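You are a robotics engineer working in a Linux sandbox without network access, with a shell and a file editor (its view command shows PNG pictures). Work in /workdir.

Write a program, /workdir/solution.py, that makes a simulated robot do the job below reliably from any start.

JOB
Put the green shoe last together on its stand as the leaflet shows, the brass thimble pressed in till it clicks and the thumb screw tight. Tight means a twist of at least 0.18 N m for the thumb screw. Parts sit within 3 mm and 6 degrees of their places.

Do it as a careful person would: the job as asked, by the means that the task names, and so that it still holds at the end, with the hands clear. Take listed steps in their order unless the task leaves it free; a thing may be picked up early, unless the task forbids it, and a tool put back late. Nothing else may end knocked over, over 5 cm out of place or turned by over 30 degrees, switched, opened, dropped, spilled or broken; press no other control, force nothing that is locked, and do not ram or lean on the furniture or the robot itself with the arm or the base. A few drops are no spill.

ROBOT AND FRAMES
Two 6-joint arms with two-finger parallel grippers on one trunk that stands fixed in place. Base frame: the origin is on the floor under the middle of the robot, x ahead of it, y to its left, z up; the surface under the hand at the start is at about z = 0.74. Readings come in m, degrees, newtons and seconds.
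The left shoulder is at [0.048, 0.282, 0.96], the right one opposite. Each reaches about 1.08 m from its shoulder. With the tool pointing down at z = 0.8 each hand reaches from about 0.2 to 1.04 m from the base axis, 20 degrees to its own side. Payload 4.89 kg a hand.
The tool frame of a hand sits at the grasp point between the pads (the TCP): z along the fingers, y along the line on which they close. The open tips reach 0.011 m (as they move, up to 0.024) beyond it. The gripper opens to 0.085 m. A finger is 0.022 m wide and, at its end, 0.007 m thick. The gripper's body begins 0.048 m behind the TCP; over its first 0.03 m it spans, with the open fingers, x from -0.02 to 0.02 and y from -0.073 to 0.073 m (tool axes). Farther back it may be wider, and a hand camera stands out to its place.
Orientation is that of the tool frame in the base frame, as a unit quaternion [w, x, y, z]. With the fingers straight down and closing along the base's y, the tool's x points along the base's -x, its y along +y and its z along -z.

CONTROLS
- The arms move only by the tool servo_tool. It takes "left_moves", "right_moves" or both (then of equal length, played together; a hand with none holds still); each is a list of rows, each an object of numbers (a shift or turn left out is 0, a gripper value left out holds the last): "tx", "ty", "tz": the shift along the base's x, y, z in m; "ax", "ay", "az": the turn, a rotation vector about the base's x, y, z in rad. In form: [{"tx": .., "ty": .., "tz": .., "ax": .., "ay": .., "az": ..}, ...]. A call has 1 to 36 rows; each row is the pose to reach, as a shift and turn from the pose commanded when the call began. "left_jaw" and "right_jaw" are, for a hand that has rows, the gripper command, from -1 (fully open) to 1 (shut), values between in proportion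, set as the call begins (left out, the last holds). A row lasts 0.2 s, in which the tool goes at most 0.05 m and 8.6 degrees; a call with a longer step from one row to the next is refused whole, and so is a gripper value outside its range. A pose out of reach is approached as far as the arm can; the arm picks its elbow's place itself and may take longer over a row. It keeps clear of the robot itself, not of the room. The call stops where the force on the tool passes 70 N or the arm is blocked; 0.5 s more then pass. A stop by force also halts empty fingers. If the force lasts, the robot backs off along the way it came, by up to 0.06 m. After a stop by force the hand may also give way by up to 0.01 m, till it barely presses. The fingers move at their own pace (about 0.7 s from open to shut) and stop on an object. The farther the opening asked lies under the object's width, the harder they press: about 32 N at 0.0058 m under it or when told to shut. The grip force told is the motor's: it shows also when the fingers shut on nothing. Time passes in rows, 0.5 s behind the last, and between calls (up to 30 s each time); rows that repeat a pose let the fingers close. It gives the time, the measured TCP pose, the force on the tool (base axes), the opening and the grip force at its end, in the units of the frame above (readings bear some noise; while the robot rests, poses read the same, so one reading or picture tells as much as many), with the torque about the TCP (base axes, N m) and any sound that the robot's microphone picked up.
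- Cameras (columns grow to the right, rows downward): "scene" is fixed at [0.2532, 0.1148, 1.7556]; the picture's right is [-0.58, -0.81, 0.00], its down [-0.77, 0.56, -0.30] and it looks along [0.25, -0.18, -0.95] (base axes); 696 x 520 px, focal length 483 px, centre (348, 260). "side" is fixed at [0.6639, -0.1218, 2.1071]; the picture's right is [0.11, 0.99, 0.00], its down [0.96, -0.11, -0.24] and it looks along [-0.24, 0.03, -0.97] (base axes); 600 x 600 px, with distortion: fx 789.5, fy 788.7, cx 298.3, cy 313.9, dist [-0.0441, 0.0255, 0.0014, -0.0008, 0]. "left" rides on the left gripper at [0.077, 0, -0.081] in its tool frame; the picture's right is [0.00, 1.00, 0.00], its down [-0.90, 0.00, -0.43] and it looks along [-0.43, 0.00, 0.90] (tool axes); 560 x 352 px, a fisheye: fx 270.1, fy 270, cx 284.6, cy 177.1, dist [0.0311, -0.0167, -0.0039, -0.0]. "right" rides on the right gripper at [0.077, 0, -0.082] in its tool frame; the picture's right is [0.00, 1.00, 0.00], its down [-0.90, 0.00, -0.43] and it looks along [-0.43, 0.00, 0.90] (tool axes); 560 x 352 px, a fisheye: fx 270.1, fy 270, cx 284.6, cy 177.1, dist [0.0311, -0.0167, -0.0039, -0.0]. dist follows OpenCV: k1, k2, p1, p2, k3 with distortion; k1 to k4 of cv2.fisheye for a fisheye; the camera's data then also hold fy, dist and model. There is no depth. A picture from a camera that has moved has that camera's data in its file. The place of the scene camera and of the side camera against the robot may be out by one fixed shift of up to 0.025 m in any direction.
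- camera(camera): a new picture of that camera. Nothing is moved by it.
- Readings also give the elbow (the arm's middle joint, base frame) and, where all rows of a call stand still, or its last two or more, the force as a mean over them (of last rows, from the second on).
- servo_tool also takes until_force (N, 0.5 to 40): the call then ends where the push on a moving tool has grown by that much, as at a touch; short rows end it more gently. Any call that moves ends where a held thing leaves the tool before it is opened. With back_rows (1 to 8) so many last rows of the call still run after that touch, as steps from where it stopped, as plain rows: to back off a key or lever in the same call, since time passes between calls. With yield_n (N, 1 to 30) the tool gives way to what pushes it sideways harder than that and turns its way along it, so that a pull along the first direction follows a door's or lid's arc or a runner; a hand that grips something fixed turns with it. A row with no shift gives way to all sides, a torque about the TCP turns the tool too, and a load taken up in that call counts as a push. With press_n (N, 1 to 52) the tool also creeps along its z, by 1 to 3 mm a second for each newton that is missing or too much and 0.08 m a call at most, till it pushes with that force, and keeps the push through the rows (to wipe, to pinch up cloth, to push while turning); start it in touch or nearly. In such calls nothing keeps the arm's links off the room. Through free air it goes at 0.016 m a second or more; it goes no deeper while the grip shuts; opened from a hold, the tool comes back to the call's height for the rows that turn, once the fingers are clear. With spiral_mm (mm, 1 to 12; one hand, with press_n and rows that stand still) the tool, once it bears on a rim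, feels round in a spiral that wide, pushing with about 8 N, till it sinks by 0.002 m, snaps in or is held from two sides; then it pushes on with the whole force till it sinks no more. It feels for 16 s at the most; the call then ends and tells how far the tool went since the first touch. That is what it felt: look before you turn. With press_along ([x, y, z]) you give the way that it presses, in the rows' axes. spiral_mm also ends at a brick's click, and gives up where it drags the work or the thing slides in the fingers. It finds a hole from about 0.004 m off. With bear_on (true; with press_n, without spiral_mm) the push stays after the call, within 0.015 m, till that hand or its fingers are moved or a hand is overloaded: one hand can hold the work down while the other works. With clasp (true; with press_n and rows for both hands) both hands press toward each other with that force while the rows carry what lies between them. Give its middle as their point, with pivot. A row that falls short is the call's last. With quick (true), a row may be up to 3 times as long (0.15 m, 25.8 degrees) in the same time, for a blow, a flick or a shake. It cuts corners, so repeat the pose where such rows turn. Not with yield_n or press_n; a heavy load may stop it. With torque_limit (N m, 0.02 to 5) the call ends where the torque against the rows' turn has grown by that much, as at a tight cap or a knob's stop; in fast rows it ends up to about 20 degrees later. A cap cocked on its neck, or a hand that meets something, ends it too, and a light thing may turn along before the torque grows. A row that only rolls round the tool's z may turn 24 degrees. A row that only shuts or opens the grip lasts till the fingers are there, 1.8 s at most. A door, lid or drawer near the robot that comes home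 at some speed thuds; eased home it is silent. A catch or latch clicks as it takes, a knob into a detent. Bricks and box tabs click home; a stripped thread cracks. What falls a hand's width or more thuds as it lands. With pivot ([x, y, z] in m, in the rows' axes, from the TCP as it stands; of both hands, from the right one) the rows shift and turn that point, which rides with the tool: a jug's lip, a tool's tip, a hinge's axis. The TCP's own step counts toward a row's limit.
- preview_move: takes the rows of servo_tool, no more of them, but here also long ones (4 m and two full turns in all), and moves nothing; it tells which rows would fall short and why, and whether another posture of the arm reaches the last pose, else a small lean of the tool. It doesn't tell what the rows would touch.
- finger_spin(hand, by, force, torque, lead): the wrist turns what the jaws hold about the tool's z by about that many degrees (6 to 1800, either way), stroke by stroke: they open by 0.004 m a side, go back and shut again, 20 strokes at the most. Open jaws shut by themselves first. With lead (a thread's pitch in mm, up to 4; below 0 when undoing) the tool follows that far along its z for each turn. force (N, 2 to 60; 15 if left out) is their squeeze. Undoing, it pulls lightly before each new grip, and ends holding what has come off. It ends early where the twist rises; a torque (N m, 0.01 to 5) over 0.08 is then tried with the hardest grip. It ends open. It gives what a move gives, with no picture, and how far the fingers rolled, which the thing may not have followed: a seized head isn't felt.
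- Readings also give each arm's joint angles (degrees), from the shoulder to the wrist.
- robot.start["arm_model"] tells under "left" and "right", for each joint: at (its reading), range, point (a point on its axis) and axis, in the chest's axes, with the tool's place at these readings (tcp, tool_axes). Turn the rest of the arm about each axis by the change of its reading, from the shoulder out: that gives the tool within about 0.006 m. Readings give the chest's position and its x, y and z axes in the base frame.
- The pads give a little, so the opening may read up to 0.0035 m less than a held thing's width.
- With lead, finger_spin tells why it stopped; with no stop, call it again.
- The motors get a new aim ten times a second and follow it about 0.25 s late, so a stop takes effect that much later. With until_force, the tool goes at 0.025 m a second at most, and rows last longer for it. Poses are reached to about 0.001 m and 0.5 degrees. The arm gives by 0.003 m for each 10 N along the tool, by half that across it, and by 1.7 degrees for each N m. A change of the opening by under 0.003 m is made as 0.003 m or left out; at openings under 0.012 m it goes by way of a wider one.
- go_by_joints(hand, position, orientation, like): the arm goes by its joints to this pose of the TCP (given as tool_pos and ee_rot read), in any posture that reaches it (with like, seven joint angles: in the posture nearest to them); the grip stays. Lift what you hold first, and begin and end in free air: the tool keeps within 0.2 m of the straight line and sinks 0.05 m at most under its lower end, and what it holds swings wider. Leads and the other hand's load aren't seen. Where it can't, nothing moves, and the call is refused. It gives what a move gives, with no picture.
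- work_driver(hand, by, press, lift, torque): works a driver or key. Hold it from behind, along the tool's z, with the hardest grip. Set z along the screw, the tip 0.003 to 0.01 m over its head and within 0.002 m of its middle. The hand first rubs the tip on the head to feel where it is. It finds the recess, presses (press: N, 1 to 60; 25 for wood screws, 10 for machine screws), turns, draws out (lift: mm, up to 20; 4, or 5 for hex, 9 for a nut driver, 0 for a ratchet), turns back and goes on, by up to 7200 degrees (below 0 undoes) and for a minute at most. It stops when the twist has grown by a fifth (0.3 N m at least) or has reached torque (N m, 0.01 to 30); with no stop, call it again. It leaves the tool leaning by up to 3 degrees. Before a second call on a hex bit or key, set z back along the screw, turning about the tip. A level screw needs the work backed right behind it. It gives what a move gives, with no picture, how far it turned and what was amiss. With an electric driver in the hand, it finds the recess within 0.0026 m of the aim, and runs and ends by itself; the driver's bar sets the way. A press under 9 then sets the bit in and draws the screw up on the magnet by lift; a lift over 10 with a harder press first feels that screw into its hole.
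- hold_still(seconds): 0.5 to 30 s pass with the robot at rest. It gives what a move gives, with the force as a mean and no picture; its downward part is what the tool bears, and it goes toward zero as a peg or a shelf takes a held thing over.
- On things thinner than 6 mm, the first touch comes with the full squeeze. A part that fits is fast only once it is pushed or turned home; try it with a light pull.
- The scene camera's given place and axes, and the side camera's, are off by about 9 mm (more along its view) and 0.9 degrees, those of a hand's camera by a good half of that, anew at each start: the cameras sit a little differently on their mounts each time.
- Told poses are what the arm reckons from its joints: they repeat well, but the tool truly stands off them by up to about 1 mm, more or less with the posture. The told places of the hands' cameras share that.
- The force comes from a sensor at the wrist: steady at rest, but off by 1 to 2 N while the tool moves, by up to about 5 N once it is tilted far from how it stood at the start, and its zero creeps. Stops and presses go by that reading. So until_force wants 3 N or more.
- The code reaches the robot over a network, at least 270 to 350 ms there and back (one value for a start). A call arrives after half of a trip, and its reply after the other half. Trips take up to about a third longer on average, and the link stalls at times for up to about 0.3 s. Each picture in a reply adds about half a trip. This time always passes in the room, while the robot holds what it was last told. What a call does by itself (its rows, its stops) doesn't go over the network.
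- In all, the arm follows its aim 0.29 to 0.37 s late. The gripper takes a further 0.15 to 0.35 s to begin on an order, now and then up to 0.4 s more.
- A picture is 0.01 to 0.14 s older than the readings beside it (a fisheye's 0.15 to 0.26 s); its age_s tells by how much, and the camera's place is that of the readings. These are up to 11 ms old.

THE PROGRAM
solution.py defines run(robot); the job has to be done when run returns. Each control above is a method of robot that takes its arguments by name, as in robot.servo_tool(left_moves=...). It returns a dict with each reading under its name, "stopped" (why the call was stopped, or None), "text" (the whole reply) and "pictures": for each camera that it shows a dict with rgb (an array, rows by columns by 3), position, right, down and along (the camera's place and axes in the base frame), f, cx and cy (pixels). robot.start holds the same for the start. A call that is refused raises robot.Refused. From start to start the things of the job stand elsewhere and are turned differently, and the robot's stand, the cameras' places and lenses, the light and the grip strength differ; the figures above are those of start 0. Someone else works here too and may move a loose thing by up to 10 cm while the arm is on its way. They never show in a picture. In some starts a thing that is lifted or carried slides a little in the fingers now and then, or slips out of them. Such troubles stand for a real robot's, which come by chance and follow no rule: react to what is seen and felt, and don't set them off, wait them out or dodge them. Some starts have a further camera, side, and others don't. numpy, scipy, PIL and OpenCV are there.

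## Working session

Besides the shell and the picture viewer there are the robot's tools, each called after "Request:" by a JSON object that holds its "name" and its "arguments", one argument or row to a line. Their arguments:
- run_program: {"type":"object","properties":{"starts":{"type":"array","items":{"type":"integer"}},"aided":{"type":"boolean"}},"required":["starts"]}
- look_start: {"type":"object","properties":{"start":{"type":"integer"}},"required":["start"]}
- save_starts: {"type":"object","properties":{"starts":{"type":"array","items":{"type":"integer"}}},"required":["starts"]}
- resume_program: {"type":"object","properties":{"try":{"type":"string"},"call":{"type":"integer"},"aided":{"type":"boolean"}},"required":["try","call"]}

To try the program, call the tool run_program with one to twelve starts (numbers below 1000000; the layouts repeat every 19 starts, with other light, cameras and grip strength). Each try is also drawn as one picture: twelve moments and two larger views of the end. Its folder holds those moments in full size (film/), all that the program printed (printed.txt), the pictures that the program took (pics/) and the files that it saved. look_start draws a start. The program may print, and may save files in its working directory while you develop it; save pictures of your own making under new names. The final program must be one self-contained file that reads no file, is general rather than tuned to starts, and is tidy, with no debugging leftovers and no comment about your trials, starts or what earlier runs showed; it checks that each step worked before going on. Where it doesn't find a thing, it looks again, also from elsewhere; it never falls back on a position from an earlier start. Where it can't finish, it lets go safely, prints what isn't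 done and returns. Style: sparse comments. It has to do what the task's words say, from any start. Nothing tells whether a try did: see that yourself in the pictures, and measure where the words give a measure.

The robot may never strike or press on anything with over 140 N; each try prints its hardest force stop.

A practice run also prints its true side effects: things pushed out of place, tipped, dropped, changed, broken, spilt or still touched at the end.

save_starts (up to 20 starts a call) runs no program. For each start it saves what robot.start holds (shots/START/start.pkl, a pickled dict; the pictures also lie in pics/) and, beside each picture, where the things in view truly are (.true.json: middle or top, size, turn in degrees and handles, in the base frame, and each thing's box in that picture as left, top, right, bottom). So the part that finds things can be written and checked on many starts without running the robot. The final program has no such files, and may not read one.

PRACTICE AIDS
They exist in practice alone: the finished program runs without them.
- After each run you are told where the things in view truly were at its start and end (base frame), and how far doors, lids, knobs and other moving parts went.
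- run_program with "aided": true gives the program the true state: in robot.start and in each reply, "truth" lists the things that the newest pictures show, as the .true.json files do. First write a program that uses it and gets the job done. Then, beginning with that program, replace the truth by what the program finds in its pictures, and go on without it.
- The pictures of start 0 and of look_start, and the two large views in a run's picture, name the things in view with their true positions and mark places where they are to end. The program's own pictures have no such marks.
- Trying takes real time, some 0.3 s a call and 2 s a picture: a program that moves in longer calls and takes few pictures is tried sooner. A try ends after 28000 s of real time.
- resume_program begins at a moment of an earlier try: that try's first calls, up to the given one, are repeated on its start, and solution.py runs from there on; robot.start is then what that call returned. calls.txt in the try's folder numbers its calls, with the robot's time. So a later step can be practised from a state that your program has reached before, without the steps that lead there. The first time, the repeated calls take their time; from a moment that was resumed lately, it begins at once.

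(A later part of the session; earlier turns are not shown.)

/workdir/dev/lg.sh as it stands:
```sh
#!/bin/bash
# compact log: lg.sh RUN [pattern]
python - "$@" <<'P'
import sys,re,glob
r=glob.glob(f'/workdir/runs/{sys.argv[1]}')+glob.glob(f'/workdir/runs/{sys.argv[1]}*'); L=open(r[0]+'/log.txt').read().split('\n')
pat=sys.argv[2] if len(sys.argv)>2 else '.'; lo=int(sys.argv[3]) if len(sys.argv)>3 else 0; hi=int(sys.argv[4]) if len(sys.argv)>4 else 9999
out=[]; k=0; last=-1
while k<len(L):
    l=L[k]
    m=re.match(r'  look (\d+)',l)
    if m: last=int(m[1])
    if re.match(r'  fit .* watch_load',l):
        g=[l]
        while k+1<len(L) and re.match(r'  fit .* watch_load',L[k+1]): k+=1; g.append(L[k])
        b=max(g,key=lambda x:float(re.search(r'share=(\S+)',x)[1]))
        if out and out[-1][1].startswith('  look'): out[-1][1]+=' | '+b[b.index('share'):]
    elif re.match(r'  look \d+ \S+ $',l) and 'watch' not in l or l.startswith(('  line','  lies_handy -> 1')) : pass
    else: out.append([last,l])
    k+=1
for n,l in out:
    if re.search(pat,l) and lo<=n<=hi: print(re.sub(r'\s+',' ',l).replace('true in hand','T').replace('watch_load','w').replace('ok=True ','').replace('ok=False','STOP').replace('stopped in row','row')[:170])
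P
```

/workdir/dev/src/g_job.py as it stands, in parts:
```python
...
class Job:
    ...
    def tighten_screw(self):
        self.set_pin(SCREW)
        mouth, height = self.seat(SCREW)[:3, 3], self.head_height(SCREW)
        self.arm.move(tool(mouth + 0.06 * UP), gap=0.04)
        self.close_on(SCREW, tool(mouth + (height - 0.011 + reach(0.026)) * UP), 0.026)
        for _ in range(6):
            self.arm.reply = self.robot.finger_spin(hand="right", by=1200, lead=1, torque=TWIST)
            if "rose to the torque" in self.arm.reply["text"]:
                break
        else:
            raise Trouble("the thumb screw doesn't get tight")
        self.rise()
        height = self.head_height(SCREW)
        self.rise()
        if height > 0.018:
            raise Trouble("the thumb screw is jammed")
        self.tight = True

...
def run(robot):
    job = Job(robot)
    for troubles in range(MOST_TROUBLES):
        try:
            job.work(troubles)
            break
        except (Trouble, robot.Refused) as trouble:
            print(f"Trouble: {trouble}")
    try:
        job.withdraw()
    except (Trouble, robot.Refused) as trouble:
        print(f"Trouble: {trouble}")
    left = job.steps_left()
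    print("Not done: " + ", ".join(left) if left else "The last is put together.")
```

Request:
{"name": "run_program", "arguments": {
  "starts": [76,77,78,80,81,83,84,85],
  "aided": true
}}

```text
start 76: the program ran to its end; ended at 1030 s after 490 calls; force stops 0; side effects: none; picture: runs/027_start76/film.png
truly, at the start (base frame, m): last stand middle [0.543, -0.075, 0.757], turned 170.0 degrees; last forepart middle [0.394, -0.321, 0.762], turned 54.0 degrees; last heel middle [0.381, 0.085, 0.77], turned 62.0 degrees; instep block middle [0.343, 0.189, 0.753], turned -136.0 degrees; last thimble middle [0.33, -0.127, 0.749], turned -171.0 degrees; thumb screw middle [0.482, 0.125, 0.749], turned -180.0 degrees; side panel middle [0.507, 0.286, 0.757], turned -90.0 degrees; toe cap middle [0.582, 0.33, 0.757], turned -90.0 degrees; eyestay middle [0.45, 0.33, 0.757], turned 0.0 degrees; overlay board middle [0.495, 0.33, 0.748], turned -90.0 degrees; side panel middle [0.507, 0.374, 0.757], turned 90.0 degrees; eyestay middle [0.4, 0.33, 0.757], turned 0.0 degrees; leaflet middle [0.763, -0.047, 0.873], turned -93.0 degrees; parts block middle [0.38, -0.04, 0.761], turned -90.0 degrees
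truly, at the end (base frame, m): last stand middle [0.543, -0.075, 0.757], turned 170.0 degrees; last forepart middle [0.539, -0.116, 0.78], turned 167.0 degrees; last heel middle [0.564, -0.013, 0.788], turned 163.0 degrees; instep block middle [0.544, -0.074, 0.804], turned 166.0 degrees; last thimble middle [0.565, -0.011, 0.81], turned 84.0 degrees; thumb screw middle [0.511, 0.019, 0.767], turned 36.0 degrees; parts block middle [0.38, -0.04, 0.761], turned -90.0 degrees; leaflet middle [0.763, -0.047, 0.873], turned -93.0 degrees; clamp button middle [0.33, 0.51, 0.746], turned -90.0 degrees; stitching pallet middle [0.49, 0.57, 0.752], turned -90.0 degrees; side panel middle [0.507, 0.374, 0.757], turned 90.0 degrees; eyestay middle [0.4, 0.33, 0.757], turned 0.0 degrees; side panel middle [0.507, 0.286, 0.757], turned -90.0 degrees; eyestay middle [0.45, 0.33, 0.757], turned 0.0 degrees; overlay board middle [0.495, 0.33, 0.748], turned -90.0 degrees; toe cap middle [0.582, 0.33, 0.757], turned -90.0 degrees

start 77: the program ran to its end; ended at 2384 s after 1178 calls; force stops 0; side effects: none; picture: runs/027_start77/film.png
truly, at the start (base frame, m): last stand middle [0.475, -0.09, 0.757], turned -180.0 degrees; last forepart middle [0.386, -0.363, 0.762], turned 38.0 degrees; last heel middle [0.291, 0.109, 0.77], turned 10.0 degrees; instep block middle [0.5, 0.122, 0.753], turned -55.0 degrees; last thimble middle [0.383, 0.07, 0.749], turned -151.0 degrees; thumb screw middle [0.26, -0.055, 0.749], turned 148.0 degrees; leaflet middle [0.663, -0.12, 0.873], turned -91.0 degrees; side panel middle [0.457, 0.236, 0.757], turned -90.0 degrees; toe cap middle [0.532, 0.28, 0.757], turned -90.0 degrees; overlay board middle [0.445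, 0.28, 0.748], turned -90.0 degrees; eyestay middle [0.4, 0.28, 0.757], turned 0.0 degrees; side panel middle [0.457, 0.324, 0.757], turned 90.0 degrees; eyestay middle [0.35, 0.28, 0.757], turned 0.0 degrees
truly, at the end (base frame, m): last stand middle [0.475, -0.09, 0.757], turned -180.0 degrees; last forepart middle [0.477, -0.131, 0.78], turned 179.0 degrees; last heel middle [0.476, -0.025, 0.788], turned -180.0 degrees; instep block middle [0.377, -0.076, 0.753], turned 6.0 degrees; last thimble middle [0.383, 0.07, 0.749], turned -151.0 degrees; thumb screw middle [0.26, -0.055, 0.749], turned 148.0 degrees; stitching pallet middle [0.44, 0.52, 0.752], turned -90.0 degrees; parts block middle [0.329, -0.09, 0.761], turned -89.0 degrees; clamp button middle [0.28, 0.46, 0.746], turned -90.0 degrees; leaflet middle [0.663, -0.12, 0.873], turned -91.0 degrees; mesh vamp middle [0.44, 0.77, 0.759], turned -90.0 degrees; side panel middle [0.457, 0.324, 0.757], turned 90.0 degrees; vamp rest middle [0.435, 0.77, 0.748], turned -90.0 degrees; leaflet middle [0.734, 0.52, 0.873], turned -90.0 degrees; eyestay middle [0.4, 0.28, 0.757], turned 0.0 degrees; eyestay middle [0.35, 0.28, 0.757], turned 0.0 degrees
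Not done: instep block in its place, thimble pressed in, thumb screw tight, last centred on the stand

start 78: the program ran to its end; ended at 1307 s after 613 calls; force stops 0; side effects: last screw is still touched; picture: runs/027_start78/film.png
truly, at the start (base frame, m): last stand middle [0.469, -0.046, 0.757], turned -177.0 degrees; last forepart middle [0.403, -0.276, 0.762], turned -101.0 degrees; last heel middle [0.31, 0.095, 0.77], turned -112.0 degrees; instep block middle [0.486, 0.153, 0.753], turned -18.0 degrees; last thimble middle [0.239, -0.019, 0.749], turned 157.0 degrees; thumb screw middle [0.294, -0.182, 0.749], turned -98.0 degrees; toe cap middle [0.532, 0.33, 0.757], turned -90.0 degrees; side panel middle [0.457, 0.286, 0.757], turned -90.0 degrees; overlay board middle [0.445, 0.33, 0.748], turned -90.0 degrees; side panel middle [0.457, 0.374, 0.757], turned 90.0 degrees; eyestay middle [0.4, 0.33, 0.757], turned 0.0 degrees; leaflet middle [0.734, -0.04, 0.873], turned -90.0 degrees; eyestay middle [0.35, 0.33, 0.757], turned 0.0 degrees; parts block middle [0.33, -0.04, 0.761], turned -90.0 degrees; leaflet middle [0.734, 0.57, 0.873], turned -90.0 degrees; stitching pallet middle [0.44, 0.57, 0.752], turned -90.0 degrees
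truly, at the end (base frame, m): last stand middle [0.469, -0.046, 0.757], turned -177.0 degrees; last forepart middle [0.475, -0.089, 0.78], turned 179.0 degrees; last heel middle [0.473, 0.017, 0.788], turned -180.0 degrees; instep block middle [0.472, -0.047, 0.804], turned -179.0 degrees; last thimble middle [0.474, 0.02, 0.81], turned -154.0 degrees; thumb screw middle [0.32, -0.194, 0.763], turned -104.0 degrees; parts block middle [0.327, -0.04, 0.761], turned -92.0 degrees; stitching pallet middle [0.44, 0.57, 0.752], turned -90.0 degrees; clamp button middle [0.28, 0.51, 0.746], turned -90.0 degrees; side panel middle [0.457, 0.374, 0.757], turned 90.0 degrees; eyestay middle [0.4, 0.33, 0.757], turned 0.0 degrees; eyestay middle [0.35, 0.33, 0.757], turned 0.0 degrees; overlay board middle [0.445, 0.33, 0.748], turned -90.0 degrees; toe cap middle [0.532, 0.33, 0.757], turned -90.0 degrees; leaflet middle [0.734, 0.57, 0.873], turned -90.0 degrees; mesh vamp middle [0.44, 0.82, 0.759], turned -90.0 degrees

start 80: the program ran to its end; ended at 1153 s after 536 calls; force stops 0; side effects: none; picture: runs/027_start80/film.png
truly, at the start (base frame, m): last stand middle [0.501, -0.04, 0.757], turned 179.0 degrees; last forepart middle [0.467, -0.363, 0.762], turned 99.0 degrees; last heel middle [0.382, 0.1, 0.77], turned -13.0 degrees; instep block middle [0.598, 0.178, 0.753], turned 163.0 degrees; last thimble middle [0.629, 0.022, 0.749], turned -22.0 degrees; thumb screw middle [0.294, 0.115, 0.749], turned -146.0 degrees; leaflet middle [0.784, -0.04, 0.873], turned -90.0 degrees; side panel middle [0.507, 0.286, 0.757], turned -90.0 degrees; toe cap middle [0.582, 0.33, 0.757], turned -90.0 degrees; eyestay middle [0.45, 0.33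, 0.757], turned 0.0 degrees; overlay board middle [0.495, 0.33, 0.748], turned -90.0 degrees; side panel middle [0.507, 0.374, 0.757], turned 90.0 degrees; eyestay middle [0.4, 0.33, 0.757], turned 0.0 degrees; parts block middle [0.38, -0.04, 0.761], turned -90.0 degrees
truly, at the end (base frame, m): last stand middle [0.501, -0.04, 0.757], turned 179.0 degrees; last forepart middle [0.502, -0.08, 0.78], turned 178.0 degrees; last heel middle [0.505, 0.025, 0.788], turned 177.0 degrees; instep block middle [0.501, -0.039, 0.804], turned 177.0 degrees; last thimble middle [0.506, 0.028, 0.81], turned 91.0 degrees; thumb screw middle [0.411, -0.078, 0.749], turned -12.0 degrees; parts block middle [0.379, -0.04, 0.761], turned -91.0 degrees; leaflet middle [0.784, -0.04, 0.873], turned -90.0 degrees; clamp button middle [0.33, 0.51, 0.746], turned -90.0 degrees; stitching pallet middle [0.49, 0.57, 0.752], turned -90.0 degrees; side panel middle [0.507, 0.286, 0.757], turned -90.0 degrees; side panel middle [0.507, 0.374, 0.757], turned 90.0 degrees; eyestay middle [0.4, 0.33, 0.757], turned 0.0 degrees; eyestay middle [0.45, 0.33, 0.757], turned 0.0 degrees; overlay board middle [0.495, 0.33, 0.748], turned -90.0 degrees; toe cap middle [0.582, 0.33, 0.757], turned -90.0 degrees

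start 81: the program ran to its end; ended at 1997 s after 926 calls; force stops 0; side effects: none; picture: runs/027_start81/film.png
truly, at the start (base frame, m): last stand middle [0.563, -0.067, 0.757], turned -166.0 degrees; last forepart middle [0.508, -0.307, 0.762], turned 33.0 degrees; last heel middle [0.37, 0.127, 0.77], turned -147.0 degrees; instep block middle [0.366, -0.143, 0.753], turned 171.0 degrees; last thimble middle [0.476, 0.113, 0.749], turned -112.0 degrees; thumb screw middle [0.32, 0.014, 0.749], turned -167.0 degrees; side panel middle [0.507, 0.286, 0.757], turned -90.0 degrees; toe cap middle [0.582, 0.33, 0.757], turned -90.0 degrees; overlay board middle [0.495, 0.33, 0.748], turned -90.0 degrees; eyestay middle [0.45, 0.33, 0.757], turned 0.0 degrees; side panel middle [0.507, 0.374, 0.757], turned 90.0 degrees; eyestay middle [0.4, 0.33, 0.757], turned 0.0 degrees; leaflet middle [0.774, -0.042, 0.873], turned -89.0 degrees; parts block middle [0.38, -0.04, 0.761], turned -90.0 degrees; stitching pallet middle [0.49, 0.57, 0.752], turned -90.0 degrees; clamp button middle [0.33, 0.51, 0.746], turned -90.0 degrees
truly, at the end (base frame, m): last stand middle [0.563, -0.067, 0.757], turned -166.0 degrees; last forepart middle [0.575, -0.105, 0.78], turned -166.0 degrees; last heel middle [0.544, -0.003, 0.788], turned -162.0 degrees; instep block middle [0.561, -0.065, 0.804], turned -165.0 degrees; last thimble middle [0.544, 0.0, 0.81], turned 99.0 degrees; thumb screw middle [0.583, 0.036, 0.767], turned -136.0 degrees; leaflet middle [0.774, -0.042, 0.873], turned -89.0 degrees; parts block middle [0.38, -0.04, 0.761], turned -90.0 degrees; clamp button middle [0.33, 0.51, 0.746], turned -90.0 degrees; stitching pallet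 middle [0.49, 0.57, 0.752], turned -90.0 degrees; side panel middle [0.507, 0.374, 0.757], turned 90.0 degrees; eyestay middle [0.4, 0.33, 0.757], turned 0.0 degrees; eyestay middle [0.45, 0.33, 0.757], turned 0.0 degrees; side panel middle [0.507, 0.286, 0.757], turned -90.0 degrees; overlay board middle [0.495, 0.33, 0.748], turned -90.0 degrees; toe cap middle [0.582, 0.33, 0.757], turned -90.0 degrees

start 83: the program ran to its end; ended at 2070 s after 943 calls; force stops 0; side effects: none; picture: runs/027_start83/film.png
truly, at the start (base frame, m): last stand middle [0.505, -0.006, 0.757], turned -170.0 degrees; last forepart middle [0.472, -0.299, 0.762], turned 131.0 degrees; last heel middle [0.299, 0.167, 0.77], turned 152.0 degrees; instep block middle [0.515, 0.191, 0.753], turned 73.0 degrees; last thimble middle [0.328, 0.017, 0.749], turned 2.0 degrees; thumb screw middle [0.274, -0.196, 0.749], turned 166.0 degrees; leaflet middle [0.713, -0.015, 0.873], turned -86.0 degrees; leaflet middle [0.733, 0.57, 0.873], turned -90.0 degrees; toe cap middle [0.532, 0.33, 0.757], turned -90.0 degrees; side panel middle [0.457, 0.374, 0.757], turned 90.0 degrees; side panel middle [0.457, 0.286, 0.757], turned -90.0 degrees; overlay board middle [0.445, 0.33, 0.748], turned -90.0 degrees; parts block middle [0.3, -0.03, 0.761], turned -73.0 degrees; eyestay middle [0.4, 0.33, 0.757], turned 0.0 degrees; stitching pallet middle [0.44, 0.57, 0.752], turned -90.0 degrees; eyestay middle [0.35, 0.33, 0.757], turned 0.0 degrees
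truly, at the end (base frame, m): last stand middle [0.505, -0.006, 0.757], turned -170.0 degrees; last forepart middle [0.513, -0.045, 0.78], turned -170.0 degrees; last heel middle [0.494, 0.057, 0.788], turned -171.0 degrees; instep block middle [0.503, -0.005, 0.804], turned -170.0 degrees; last thimble middle [0.494, 0.06, 0.81], turned 93.0 degrees; thumb screw middle [0.349, 0.054, 0.749], turned -134.0 degrees; stitching pallet middle [0.44, 0.57, 0.752], turned -90.0 degrees; clamp button middle [0.28, 0.51, 0.746], turned -90.0 degrees; side panel middle [0.457, 0.374, 0.757], turned 90.0 degrees; parts block middle [0.295, -0.033, 0.761], turned -66.0 degrees; eyestay middle [0.4, 0.33, 0.757], turned 0.0 degrees; eyestay middle [0.35, 0.33, 0.757], turned 0.0 degrees; overlay board middle [0.445, 0.33, 0.748], turned -90.0 degrees; toe cap middle [0.532, 0.33, 0.757], turned -90.0 degrees; leaflet middle [0.733, 0.57, 0.873], turned -90.0 degrees; side panel middle [0.457, 0.286, 0.757], turned -90.0 degrees
Not done: thumb screw tight, last centred on the stand

start 84: the program ran to its end; ended at 851 s after 393 calls; force stops 0; side effects: none; picture: runs/027_start84/film.png
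truly, at the start (base frame, m): last stand middle [0.542, -0.053, 0.757], turned 179.0 degrees; last forepart middle [0.457, -0.374, 0.762], turned -93.0 degrees; last heel middle [0.415, 0.102, 0.77], turned 157.0 degrees; instep block middle [0.542, 0.17, 0.753], turned 116.0 degrees; last thimble middle [0.513, -0.243, 0.749], turned -14.0 degrees; thumb screw middle [0.436, -0.021, 0.749], turned -43.0 degrees; leaflet middle [0.753, -0.128, 0.873], turned -94.0 degrees; side panel middle [0.507, 0.286, 0.757], turned -90.0 degrees; toe cap middle [0.582, 0.33, 0.757], turned -90.0 degrees; eyestay middle [0.45, 0.33, 0.757], turned 0.0 degrees; overlay board middle [0.495, 0.33, 0.748], turned -90.0 degrees; side panel middle [0.507, 0.374, 0.757], turned 90.0 degrees; eyestay middle [0.4, 0.33, 0.757], turned 0.0 degrees; parts block middle [0.38, -0.04, 0.761], turned -90.0 degrees
truly, at the end (base frame, m): last stand middle [0.542, -0.053, 0.757], turned 179.0 degrees; last forepart middle [0.544, -0.094, 0.78], turned 179.0 degrees; last heel middle [0.545, 0.011, 0.788], turned 177.0 degrees; instep block middle [0.541, -0.052, 0.804], turned 177.0 degrees; last thimble middle [0.545, 0.014, 0.81], turned 89.0 degrees; thumb screw middle [0.416, -0.581, 0.745], turned 145.0 degrees; parts block middle [0.38, -0.04, 0.761], turned -90.0 degrees; leaflet middle [0.753, -0.128, 0.873], turned -94.0 degrees; clamp button middle [0.33, 0.51, 0.746], turned -90.0 degrees; stitching pallet middle [0.49, 0.57, 0.752], turned -90.0 degrees; side panel middle [0.507, 0.286, 0.757], turned -90.0 degrees; side panel middle [0.507, 0.374, 0.757], turned 90.0 degrees; eyestay middle [0.4, 0.33, 0.757], turned 0.0 degrees; eyestay middle [0.45, 0.33, 0.757], turned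 0.0 degrees; toe cap middle [0.582, 0.33, 0.757], turned -90.0 degrees; overlay board middle [0.495, 0.33, 0.748], turned -90.0 degrees

start 85: the program ran to its end; ended at 790 s after 377 calls; force stops 0; side effects: none; picture: runs/027_start85/film.png
truly, at the start (base frame, m): last stand middle [0.566, -0.156, 0.757], turned 173.0 degrees; last forepart middle [0.442, -0.432, 0.762], turned 133.0 degrees; last heel middle [0.371, 0.068, 0.77], turned -58.0 degrees; instep block middle [0.528, 0.072, 0.753], turned -174.0 degrees; last thimble middle [0.411, -0.048, 0.749], turned -143.0 degrees; thumb screw middle [0.305, -0.026, 0.749], turned 178.0 degrees; side panel middle [0.507, 0.186, 0.757], turned -90.0 degrees; toe cap middle [0.582, 0.23, 0.757], turned -90.0 degrees; eyestay middle [0.45, 0.23, 0.757], turned 0.0 degrees; overlay board middle [0.495, 0.23, 0.748], turned -90.0 degrees; side panel middle [0.507, 0.274, 0.757], turned 90.0 degrees; eyestay middle [0.4, 0.23, 0.757], turned 0.0 degrees; leaflet middle [0.778, -0.111, 0.873], turned -88.0 degrees; stitching pallet middle [0.49, 0.47, 0.752], turned -90.0 degrees; clamp button middle [0.33, 0.41, 0.746], turned -90.0 degrees; parts block middle [0.38, -0.14, 0.761], turned -90.0 degrees
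truly, at the end (base frame, m): last stand middle [0.566, -0.156, 0.757], turned 173.0 degrees; last forepart middle [0.562, -0.195, 0.78], turned 173.0 degrees; last heel middle [0.573, -0.09, 0.788], turned 173.0 degrees; instep block middle [0.564, -0.152, 0.804], turned 173.0 degrees; last thimble middle [0.574, -0.087, 0.81], turned 88.0 degrees; thumb screw middle [0.394, -0.003, 0.749], turned 121.0 degrees; leaflet middle [0.782, -0.111, 0.873], turned -89.0 degrees; parts block middle [0.38, -0.14, 0.761], turned -90.0 degrees; stitching pallet middle [0.49, 0.47, 0.752], turned -90.0 degrees; clamp button middle [0.33, 0.41, 0.746], turned -90.0 degrees; mesh vamp middle [0.49, 0.72, 0.759], turned -90.0 degrees; side panel middle [0.507, 0.186, 0.757], turned -90.0 degrees; vamp rest middle [0.485, 0.72, 0.748], turned -90.0 degrees; toe cap middle [0.582, 0.23, 0.757], turned -90.0 degrees; overlay board middle [0.495, 0.23, 0.748], turned -90.0 degrees; eyestay middle [0.45, 0.23, 0.757], turned 0.0 degrees
```

```bash
cd /workdir/dev; for r in ../runs/027*; do echo $(basename $r) $(grep -h "RESULT\|>>>" $r/log.txt | grep -v DROP | sed 's/Trouble: //; s/the hand was stopped: stopped in row [0-9]* (right hand): //; s/; the commanded.*//; s/RESULT//; s/>>>/;/; s/ the thumb screw//' | tr -s ' '); done
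```

```text
027_start76 1 [122. -65. 6.] 180 2 [ 49. -87. 8.] 75 ; something is in the way to ; something is in the way to gave up
027_start77 ; the held thing left the tool ; something is in the way to the instep block ; the instep block wasn't found ; the instep block wasn't found ; the held thing left the tool ; the forepart isn't in its place ; the heel isn't in its place ; the hand can't reach its aim ; the held thing left the tool ; something is in the way to the instep block ; the instep block wasn't found ; the instep block wasn't found ; the instep block wasn't found ; the instep block wasn't found ; the instep block wasn't found ; the instep block wasn't found ; Not done: instep block in its place, thimble pressed in, thumb screw tight, last centred on the stand
027_start78 ; the held thing left the tool ; the held thing left the tool 1 [82. 29. 6.] 180 ; the hand can't reach its aim 2 [157. 157. -6.] 90 ; the hand can't reach its aim 3 [154. 139. -10.] 76
027_start80 ; the held thing left the tool ; the held thing left the tool ; the fingers missed the instep block 1 [ 89. 39. -10.] 75 ; something is in the way to ; something is in the way to gave up
027_start81 ; the held thing left the tool ; something is in the way to the forepart 1 [115. -80. 6.] 180 ; the heel isn't in its place ; something is in the way to the heel ; something is in the way to the heel ; something is in the way to the heel ; something is in the way to the heel ; something is in the way to the heel ; something is in the way to the heel ; something is in the way to the heel ; something is in the way to the heel 2 [-46. -96. 8.] 75 ; something is in the way to ; something is in the way to gave up
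027_start83 1 [187. -87. 6.] 180 ; the hand can't reach its aim ; the hand can't reach its aim ; the hand can't reach its aim ; the hand can't reach its aim ; the hand can't reach its aim ; the hand can't reach its aim ; the hand can't reach its aim ; the hand can't reach its aim ; the hand can't reach its aim ; the hand can't reach its aim ; the hand can't reach its aim ; the hand can't reach its aim ; the hand can't reach its aim ; the hand can't reach its aim ; the hand can't reach its aim ; Not done: thumb screw tight, last centred on the stand
027_start84 1 [116. 530. -14.] 66 ; something is in the way to ; something is in the way to gave up
027_start85 1 [ 188. -132. -10.] 75 ; something is in the way to ; something is in the way to gave up
```

```bash
cd /workdir/dev; ./lg.sh 027_start77 . 25 330 | grep -v "^ look\|survey" | cut -c1-175 | sed -n '8,72p'
```

```text
 fit forepart inspect<fit_part share=0.87 change=[-0. -0.4 -0.1 0.1 -0.2 0.5] on stand=[ 0.8 0. 0.5 0.2 -0.3 0.1]
 fit heel inspect<fit_part share=0.86 change=[ 0.3 -1.1 0.1 -0.3 0. 0.1] on stand=[ 0.5 -0.4 0.9 -0.3 0. -0.2]
 search instep block [(0.9, [501.0, 123.0]), (0.75, [289.0, 103.0]), (0.6, [357.0, -341.0]), (0.59, [418.0, -394.0])]
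 locate instep block sure=0.92 at [501.3 122.7 740. ] yaw -54.3 moved 1
 237s close_on<take_part [] off=[0.1 0. 0.2] z=0.7637 F=[0.7, -0.3, 1.3] gap=0.046 
 fit instep block take_part<fetch share=0.74 change=[-0.9 0.7 0. 0. -0.1 -0.4] 
 247s convey<convey [] STOP off=[-13.8 17.5 -1.7] z=0.8563 F=[0.8, 0.0, 0.6] gap=0.0 row 20 (right hand): the held thing left the tool; the commanded pose is now the meas
>>> Trouble: the hand was stopped: row 20 (right hand): the held thing left the tool; the commanded pose is now the measured one
 fit stand inspect<work share=0.95 change=[ 0.2 0.1 -2.4 -0.1 -0. 0. ] on stand=[ 0.2 0.1 -2.4 -0.1 -0. 0. ]
 fit forepart inspect<work share=0.82 change=[-1.7 2. -0.1 0.1 -0. -2.4] on stand=[-1.1 2. 0.3 0.3 -0.4 -2.2]
 fit heel inspect<work share=0.93 change=[-7.5 2.8 0.1 -0.2 -0. -1.9] on stand=[-7.2 2.4 0.9 -0.5 -0. -2.1]
 stray_points instep block near [456. -66. 856.] [[396.0, -77.0, 766.0], [584.0, -97.0, 774.0], [604.0, -157.0, 806.0]]
 stray_points instep block near [396. -77. 766.] [[396.0, -77.0, 766.0], [476.0, -25.0, 838.0], [472.0, -149.0, 838.0]]
 locate_stray instep block sure=0.40 middle [389.3 -77.7 754.5] z-axis [ 0.05 0.06 -1. ] y-axis [-0.19 -0.98 -0.07] low 0.7411 TRUE [0.389, -0.078, 0.753] tilt 177
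 stray_points instep block near [804. 151. 766.] []
 stray_points instep block near [632. 295. 830.] [[652.0, 335.0, 782.0]]
 locate_stray instep block sure=0.18 middle [655.4 340.1 779.6] z-axis [-0.32 -0.76 -0.57] y-axis [-0.33 -0.48 0.81] low 0.7481 TRUE [0.389, -0.078, 0.753] tilt 177
 lane from [389. -78.] to [ 340. -260.] yaw -55 room 0.084 hands 748 0.2s
 grasps instep block n=230 0.1s [(115, -11, 30, 16), (116, -11, 45, 4), (118, -11, 30, 14), (119, -11, 45, 0)]
 392s close_on<lay_out [6] STOP off=[ 5.8 -1.4 10.9] z=0.7832 F=[0.8, -0.2, 0.6] gap=0.0268 
>>> Trouble: something is in the way to the instep block
 fit stand inspect<work share=0.96 change=[-0.1 -0.1 -2.4 -0. -0. -0. ] on stand=[-0.1 -0.1 -2.4 -0. -0. -0. ]
 fit forepart inspect<work share=0.87 change=[-0.1 0.1 0.3 -0.1 -0. -0. ] on stand=[-1. 2.1 0.6 0.2 -0.4 -2.2]
 fit heel inspect<work share=0.90 change=[-0.1 0.2 0.3 -0.1 -0.1 0. ] on stand=[-7.1 2.7 1.2 -0.6 -0.1 -2.1]
 stray_points instep block near [456. -66. 856.] [[388.0, -77.0, 758.0], [600.0, -157.0, 814.0], [588.0, 23.0, 774.0]]
 stray_points instep block near [388. -77. 758.] [[388.0, -77.0, 758.0], [464.0, -153.0, 838.0]]
 locate_stray instep block sure=0.38 middle [376.7 -75.9 755.8] z-axis [-0.27 0.16 -0.95] y-axis [-0.12 -0.98 -0.14] low 0.7399 TRUE [0.376, -0.076, 0.755] tilt 160
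 stray_points instep block near [480. 295. 838.] [[480.0, 367.0, 838.0], [404.0, 375.0, 838.0]]
 locate_stray instep block sure=0.13 middle [504.2 413.1 780.3] z-axis [0.02 1. 0.05] y-axis [-0.94 0.04 -0.34] low 0.7453 TRUE [0.376, -0.076, 0.755] tilt 160
 stray_points instep block near [432. 295. 838.] [[448.0, 371.0, 838.0], [356.0, 375.0, 830.0]]
 locate_stray instep block sure=0.30 middle [475.7 413.7 770.9] z-axis [0.03 1. 0.04] y-axis [ 0.87 -0.05 0.48] low 0.7388 TRUE [0.376, -0.076, 0.755] tilt 160
 search instep block [(0.79, [388.0, -80.0]), (0.56, [481.0, -18.0]), (0.51, [483.0, -170.0]), (0.28, [600.0, 19.0])]
 locate instep block sure=0.51 at [382.9 -64.3 740. ] yaw -14.3 moved 16
>>> Trouble: the instep block wasn't found
 fit stand inspect<work share=0.97 change=[-0.1 0.1 -2.3 -0.1 0. -0. ] on stand=[-0.1 0.1 -2.3 -0.1 0. -0. ]
 fit forepart inspect<work share=0.88 change=[-0.1 -0. -0.2 0.1 -0.1 0.1] on stand=[-1.1 2. 0.4 0.3 -0.5 -2.1]
 fit heel inspect<work share=0.89 change=[ 0. -0.2 -0.2 -0.1 -0. 0.2] on stand=[-7.1 2.4 1. -0.7 -0.1 -1.9]
 stray_points instep block near [456. -66. 856.] [[388.0, -73.0, 758.0], [584.0, -93.0, 774.0], [600.0, -161.0, 814.0]]
 stray_points instep block near [388. -73. 758.] [[384.0, -73.0, 766.0], [464.0, -25.0, 838.0], [468.0, -149.0, 838.0]]
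 locate_stray instep block sure=0.38 middle [376.7 -76. 755.9] z-axis [-0.26 0.16 -0.95] y-axis [-0.12 -0.98 -0.14] low 0.7400 TRUE [0.376, -0.076, 0.755] tilt 160
 stray_points instep block near [800. 151. 766.] []
 stray_points instep block near [632. 295. 830.] [[652.0, 335.0, 782.0]]
 locate_stray instep block sure=0.17 middle [652.8 341.2 782.2] z-axis [-0.47 -0.7 -0.55] y-axis [-0.35 -0.42 0.84] low 0.7509 TRUE [0.376, -0.076, 0.755] tilt 160
 search instep block [(0.73, [376.0, -78.0]), (0.57, [484.0, -12.0]), (0.53, [496.0, -167.0]), (0.44, [799.0, -324.0])]
 locate instep block sure=0.41 at [386.1 -89.9 740. ] yaw -77.4 moved 16
>>> Trouble: the instep block wasn't found
 fit stand inspect<work share=0.97 change=[ 0.2 0.1 -2.6 -0.1 0. 0. ] on stand=[ 0.2 0.1 -2.6 -0.1 0. 0. ]
 fit forepart inspect<work share=0.84 change=[ 0.2 0. 0. 0. -0.1 -0. ] on stand=[-1. 1.9 0.4 0.3 -0.5 -2.2]
 fit heel inspect<work share=0.92 change=[ 0.1 0.1 0.1 -0.1 0.1 -0.3] on stand=[-7.2 2.4 1. -0.8 -0. -2.2]
 stray_points instep block near [456. -66. 856.] [[388.0, -73.0, 758.0], [584.0, -93.0, 774.0], [604.0, -157.0, 806.0]]
 stray_points instep block near [388. -73. 758.] [[384.0, -73.0, 766.0], [464.0, -149.0, 838.0], [464.0, -25.0, 838.0]]
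 locate_stray instep block sure=0.19 middle [390.7 -79.2 762.2] z-axis [0.51 0.03 0.86] y-axis [-0.02 -1. 0.04] low 0.7379 TRUE [0.376, -0.076, 0.755] tilt 160
 stray_points instep block near [452. 295. 838.] [[376.0, 375.0, 838.0], [444.0, 371.0, 838.0], [448.0, 327.0, 838.0]]
 locate_stray instep block sure=0.68 middle [478.2 -89.1 801.6] z-axis [0. 0.25 0.97] y-axis [-0.06 -0.97 0.25] low 0.7815 TRUE [0.376, -0.076, 0.755] tilt 160
 lane from [478. -89.] to [ 340. -260.] yaw -55 room 0.086 hands 748 0.2s
 grasps instep block n=189 0.1s [(86, -93, 30, 45), (86, 87, 30, 45), (93, 87, 15, 46), (93, -93, 15, 46)]
 791s close_on<lay_out [] off=[-0.3 0.3 0.3] z=0.8115 F=[1.5, 1.9, 1.2] gap=0.0476 
 793s lift<lay_out [] STOP off=[-0.8 0.1 0. ] z=0.8265 F=[1.9, 2.1, 1.2] gap=0.0 row 6 (right hand): the held thing left the tool; the commanded pose is now the measured 
>>> Trouble: the hand was stopped: row 6 (right hand): the held thing left the tool; the commanded pose is now the measured one
 fit stand inspect<work share=0.82 change=[-0.1 -0.1 -2.3 -0.1 0. -0. ] on stand=[-0.1 -0.1 -2.3 -0.1 0. -0. ]
 fit forepart inspect<work share=0.19 change=[ 8.2 1. 2.4 -0.3 -0.2 -15.1] on stand=[ 7.2 2.7 2.8 0.1 -0.7 -17.2]
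>>> Trouble: the forepart isn't in its place
 fit stand inspect<work share=0.82 change=[-0.1 -0.1 -2.3 -0.1 -0. 0. ] on stand=[-0.1 -0.1 -2.3 -0.1 -0. 0. ]
 fit heel inspect<work share=0.10 change=[ 0.7 3.3 -0.8 -0.1 -0.1 1.9] on stand=[-6.2 5.9 0.2 -0.8 -0.1 -0.3]
>>> Trouble: the heel isn't in its place
```

```bash
cd /workdir/dev; ./lg.sh 027_start81 . 0 330 | grep -v "^ look\|survey\|fit stand" | cut -c1-160 | awk '/RESULT 1/{f=1} f' | sed -n '1,42p' | grep -v "stray_points thumb\|locate thumb"; echo; ./lg.sh 027_start81 . 0 30 | grep -v "^ look\|survey\|fit stand" | cut -c1-160 | sed -n '3,18p'
```

```text
RESULT 1 [115. -80. 6.] 180
 locate_stray thumb screw sure=0.16 middle [ 519.8 -112.1 768.5] z-axis [ 0.47 -0.83 -0.32] y-axis [-0.25 0.22 -0.94] low 0.7483 TRUE [0.432, -0.02, 0.765] tilt
 locate_stray thumb screw sure=0.57 middle [431.3 -20.4 775.8] z-axis [ 0.01 -0.02 -1. ] y-axis [ 0.15 0.99 -0.02] low 0.7506 TRUE [0.432, -0.02, 0.765] tilt 18
 crowding 344.4 yaw -105
 lane from [431. -20.] to [432. 88.] yaw 55 room 0.062 hands 655 0.2s
 grasps thumb screw n=718 0.5s [(70, 75, 45, 12), (72, 75, 45, 8), (73, 75, 45, 6), (76, 75, 45, 6)]
 764s close_on<lay_out [] off=[ 0. 0.1 -0.1] z=0.7821 F=[0.0, 0.9, 1.7] gap=0.0056 
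 crowding 0.0 yaw -41
 815s close_on<take_pin [] off=[0.1 0. 0.1] z=0.7693 F=[-0.5, 1.5, 2.2] gap=0.0253 
 829s convey<set_pin [] off=[ 0. -0.2 -0.2] z=0.8595 F=[0.1, 0.8, 0.4] gap=0.0 
>>> Trouble: DROP
 fit forepart inspect<work share=0.89 change=[ 0.3 0.2 0.3 -0. -0. 2.8] on stand=[ 0.1 -0.5 1. 0.1 -0.2 1.9]
 fit heel inspect<work share=0.16 change=[ 6.7 0.7 0.3 -0. -0. -0.1] on stand=[ 3.7 -0.8 1.5 -0.2 -0.2 -1.4]
>>> Trouble: the heel isn't in its place
 fit forepart inspect<work share=0.85 change=[-0. -0.1 -0. -0. -0.1 0.1] on stand=[ 0. -0.9 0.9 0. -0.3 2. ]
 fit instep block inspect<work share=0.88 change=[ 2.8 1.4 0.1 -0. 0. 0.7] on stand=[ 0.8 -0.5 -0.2 0. 0. -0.1]
 stray_points heel near [547. 3. 790.] [[531.0, 11.0, 782.0], [691.0, 95.0, 774.0], [715.0, -89.0, 806.0]]
 stray_points heel near [531. 11. 782.] [[535.0, 7.0, 766.0]]
 locate_stray heel sure=0.81 middle [537.7 0.3 788.8] z-axis [0.01 0. 1. ] y-axis [ 0.34 -0.94 0. ] low 0.7588 TRUE [0.54, -0.005, 0.788] tilt 0
 lane from [538. 0.] to [ 432. -192.] yaw -90 room 0.090 hands 768 0.2s
 grasps heel n=175 0.1s [(0, -70, 0, 56), (0, 110, 0, 56), (5, -70, 0, 53), (5, 110, 0, 53)]
 963s close_on<lay_out [6] STOP off=[ 0.4 -0.3 10.6] z=0.8007 F=[-0.7, -0.7, 3.1] gap=0.068 
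>>> Trouble: something is in the way to the heel
 fit forepart inspect<work share=0.83 change=[-0. 0. 0.2 -0. 0. 0. ] on stand=[ 0.1 -1.2 1.1 -0. -0.3 2. ]
 fit instep block inspect<work share=0.90 change=[ 0.1 0. 0.1 0. 0. -0.6] on stand=[ 1. -0.8 -0.1 0. 0. -0.7]
 stray_points heel near [547. 3. 790.] [[531.0, 11.0, 782.0], [691.0, 95.0, 774.0], [715.0, -85.0, 806.0]]
 stray_points heel near [531. 11. 782.] [[535.0, 7.0, 766.0]]
 locate_stray heel sure=0.88 middle [537.8 0.4 788.9] z-axis [0. 0.01 1. ] y-axis [ 0.34 -0.94 0.01] low 0.7588 TRUE [0.54, -0.005, 0.788] tilt 0
 lane from [538. 0.] to [ 432. -192.] yaw -90 room 0.088 hands 768 0.2s
 grasps heel n=175 0.1s [(0, 110, 0, 56), (0, -70, 0, 56), (5, 110, 0, 53), (5, -70, 0, 53)]
 1049s close_on<lay_out [6] STOP off=[ 1. -0.1 10.9] z=0.8011 F=[-0.2, -1.3, 3.2] gap=0.0675 
>>> Trouble: something is in the way to the heel
 fit forepart inspect<work share=0.83 change=[ 0. -0.2 0.2 -0.1 -0. 0.1] on stand=[ 0.1 -0.7 1.3 -0.1 -0.3 2. ]

 fit forepart take_part<fetch share=0.96 change=[ 0.2 0.4 0.2 -0.1 -0. -0. ] 
 102s take_part<fetch [] STOP off=[-0.3 0.3 0.2] z=0.7891 F=[0.2, 0.3, 3.2] gap=0.0579 row 3 (right hand): the held thing left the tool; the commanded pose is n
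>>> Trouble: the hand was stopped: row 3 (right hand): the held thing left the tool; the commanded pose is now the measured one
 search heel [(0.89, [366.0, 132.0]), (0.71, [489.0, -288.0]), (0.54, [363.0, -141.0]), (0.26, [711.0, 51.0])]
 search instep block [(0.92, [365.0, -144.0]), (0.68, [371.0, 132.0]), (0.59, [486.0, -278.0]), (0.56, [538.0, -351.0])]
 stray_points forepart near [ 512. -313. 789.] [[508.0, -309.0, 750.0], [716.0, -93.0, 806.0], [712.0, -213.0, 798.0]]
 stray_points forepart near [ 508. -309. 750.] [[508.0, -309.0, 750.0]]
 locate_stray forepart sure=0.97 middle [ 507.5 -308.4 762.3] z-axis [0.01 0. 1. ] y-axis [-0.47 0.88 0. ] low 0.7403 TRUE [0.508, -0.308, 0.762] tilt 0
```

```bash
cd /workdir/dev; grep -h -B3 -m1 "out of reach" ../runs/027_start83/log.txt | cut -c1-330;  grep -h "out of reach" ../runs/027_start78/log.txt | cut -c1-330 | head -4; grep -n "preview" ../runs/027_start83/calls.txt | tail -3 | cut -c1-400; for s in 80 84 85 76; do echo == $s; ./lg.sh 027_start$s . | awk '/RESULT 1/{f=1} f' | grep "RESULT\|locate\|grasps\|close_on\|stray_points" | head -11 | sed 's/thumb screw//; s/y-axis [^]]*\]//' | cut -c1-150; done
```

```text
  look 86 look_closely<close_look 
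  locate thumb screw sure=0.58 at [348.5  53.  740. ] yaw 122.6 moved 0
  crowding 0.0 yaw 123
  674s travel<take_pin [] ok=True off=[-0.4  0.6 42.7] z=0.8546 F=[1.5, 2.0, 2.1] gap=0.0401 right hand out of reach, approached as far as the arm can: row 10 (row 10: the arm would meet the other arm; short by 0.006 m and 0.0 degrees) 
930:930 2033.4 s preview_move
933:933 2038.4 s preview_move
938:938 2051.9 s preview_move
== 80
RESULT 1 [ 89. 39. -10.] 75
 stray_points  near [438. -82. 954.] [[450.0, -70.0, 758.0], [550.0, -98.0, 766.0], [538.0, -154.0, 758.0]]
 stray_points  near [450. -70. 758.] [[450.0, -74.0, 758.0], [514.0, -110.0, 838.0], [514.0, -38.0, 830.0]]
 locate_stray  sure=0.11 middle [446.8 -71.5 766. ] z-axis [ 0.21 -0.76 -0.61]  low 0.7404 TRUE [0.411, -0.078, 0.749] tilt 75
 locate  sure=0.12 at [448. -79.8 740. ] yaw 74.9 moved 6
 locate  sure=0.19 at [453.4 -79.3 740. ] yaw -170.8 moved 6
 stray_points  near [550. -98. 766.] [[554.0, -98.0, 758.0], [474.0, -82.0, 830.0]]
 locate_stray  sure=0.21 middle [552.4 -98.2 761.8] z-axis [-0.22 -0.95 -0.19]  low 0.7443 TRUE [0.411, -0.078, 0.749] tilt 75
 locate  sure=0.18 at [558. -98.2 740. ] yaw 102.8 moved 4
 locate  sure=0.12 at [550.8 -87.4 740. ] yaw 111.8 moved 12
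 stray_points  near [ 538. -154. 758.] [[542.0, -154.0, 758.0], [606.0, -150.0, 830.0], [462.0, -154.0, 838.0]]
== 84
RESULT 1 [116. 530. -14.] 66
 stray_points  near [526. -80. 955.] [[494.0, -84.0, 750.0], [590.0, -96.0, 766.0], [582.0, -164.0, 766.0]]
 stray_points  near [494. -84. 750.] [[494.0, -84.0, 750.0], [570.0, -136.0, 814.0], [550.0, -68.0, 838.0]]
 locate_stray  sure=0.22 middle [489.2 -84.4 755.7] z-axis [ 0.26 0.95 -0.19]  low 0.7383 TRUE [0.416, -0.581, 0.745] tilt 66
 locate  sure=0.17 at [489.7 -84.5 740. ] yaw 76.3 moved 4
 locate  sure=0.12 at [493.7 -93.8 740. ] yaw -12.4 moved 10
 stray_points  near [590. -96. 766.] [[594.0, -104.0, 758.0], [666.0, -80.0, 750.0], [514.0, -92.0, 822.0]]
 locate_stray  sure=0.31 middle [ 598.9 -112.7 755.3] z-axis [-0.01 -1. -0.09]  low 0.7403 TRUE [0.416, -0.581, 0.745] tilt 66
 locate  sure=0.16 at [ 608.4 -108.7 740. ] yaw 177.7 moved 15
 locate  sure=0.08 at [ 593.3 -109. 740. ] yaw -160.3 moved 5
 stray_points  near [ 582. -164. 766.] [[586.0, -168.0, 758.0], [658.0, -88.0, 766.0], [506.0, -100.0, 806.0]]
== 85
RESULT 1 [ 188. -132. -10.] 75
 stray_points  near [ 544. -103. 954.] [[517.0, -163.0, 750.0], [605.0, -163.0, 782.0], [605.0, -91.0, 806.0]]
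 stray_points  near [ 517. -163. 750.] [[517.0, -167.0, 750.0], [585.0, -171.0, 822.0]]
 locate_stray  sure=0.27 middle [ 507.5 -180.2 757.2] z-axis [ 0.24 0.97 -0.06]  low 0.7426 TRUE [0.394, -0.003, 0.749] tilt 75
 locate  sure=0.20 at [ 507.3 -183.9 740. ] yaw -88.8 moved 19
 locate  sure=0.17 at [ 516.9 -162.4 740. ] yaw 73.4 moved 5
 stray_points  near [ 605. -163. 782.] [[609.0, -203.0, 766.0], [529.0, -135.0, 774.0], [529.0, -183.0, 822.0]]
 locate_stray  sure=0.32 middle [ 615.4 -216.6 759.4] z-axis [-0.13 -0.99 0.06]  low 0.7473 TRUE [0.394, -0.003, 0.749] tilt 75
 locate  sure=0.18 at [ 616. -215.4 740. ] yaw -105.2 moved 14
 locate  sure=0.14 at [ 610.6 -212.5 740. ] yaw -136.5 moved 10
 stray_points  near [605. -91. 806.] [[529.0, -111.0, 766.0], [681.0, -79.0, 758.0], [609.0, -95.0, 790.0]]
== 76
RESULT 1 [122. -65. 6.] 180
 stray_points  near [477. -41. 955.] [[489.0, -89.0, 758.0], [437.0, 11.0, 750.0], [589.0, -25.0, 798.0]]
 stray_points  near [489. -89. 758.] [[489.0, -93.0, 758.0], [565.0, -97.0, 822.0]]
 locate_stray  sure=0.22 middle [485.8 -95.1 756. ] z-axis [ 0.1 -0.96 -0.26]  low 0.7369 TRUE [0.435, 0.01, 0.765] tilt 180
 locate  sure=0.19 at [ 484.1 -104.7 740. ] yaw -91.7 moved 13
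 locate  sure=0.10 at [ 488.3 -110.7 740. ] yaw -35.8 moved 18
 stray_points  near [437. 11. 750.] [[437.0, 11.0, 750.0], [433.0, 79.0, 838.0]]
 locate_stray  sure=0.61 middle [435.1 9.8 776. ] z-axis [ 0.02 0.01 -1. ]  low 0.7507 TRUE [0.435, 0.01, 0.765] tilt 180
 locate  sure=0.19 at [416.9 14.6 740. ] yaw -14.2 moved 21
 locate  sure=0.66 at [435.1 10. 740. ] yaw 17.2 moved 2
 grasps  n=594 0.4s [(77, 17, 45, 6), (77, 17, 30, 8), (77, 17, 30, 11), (80, 17, 45, 6)]
```

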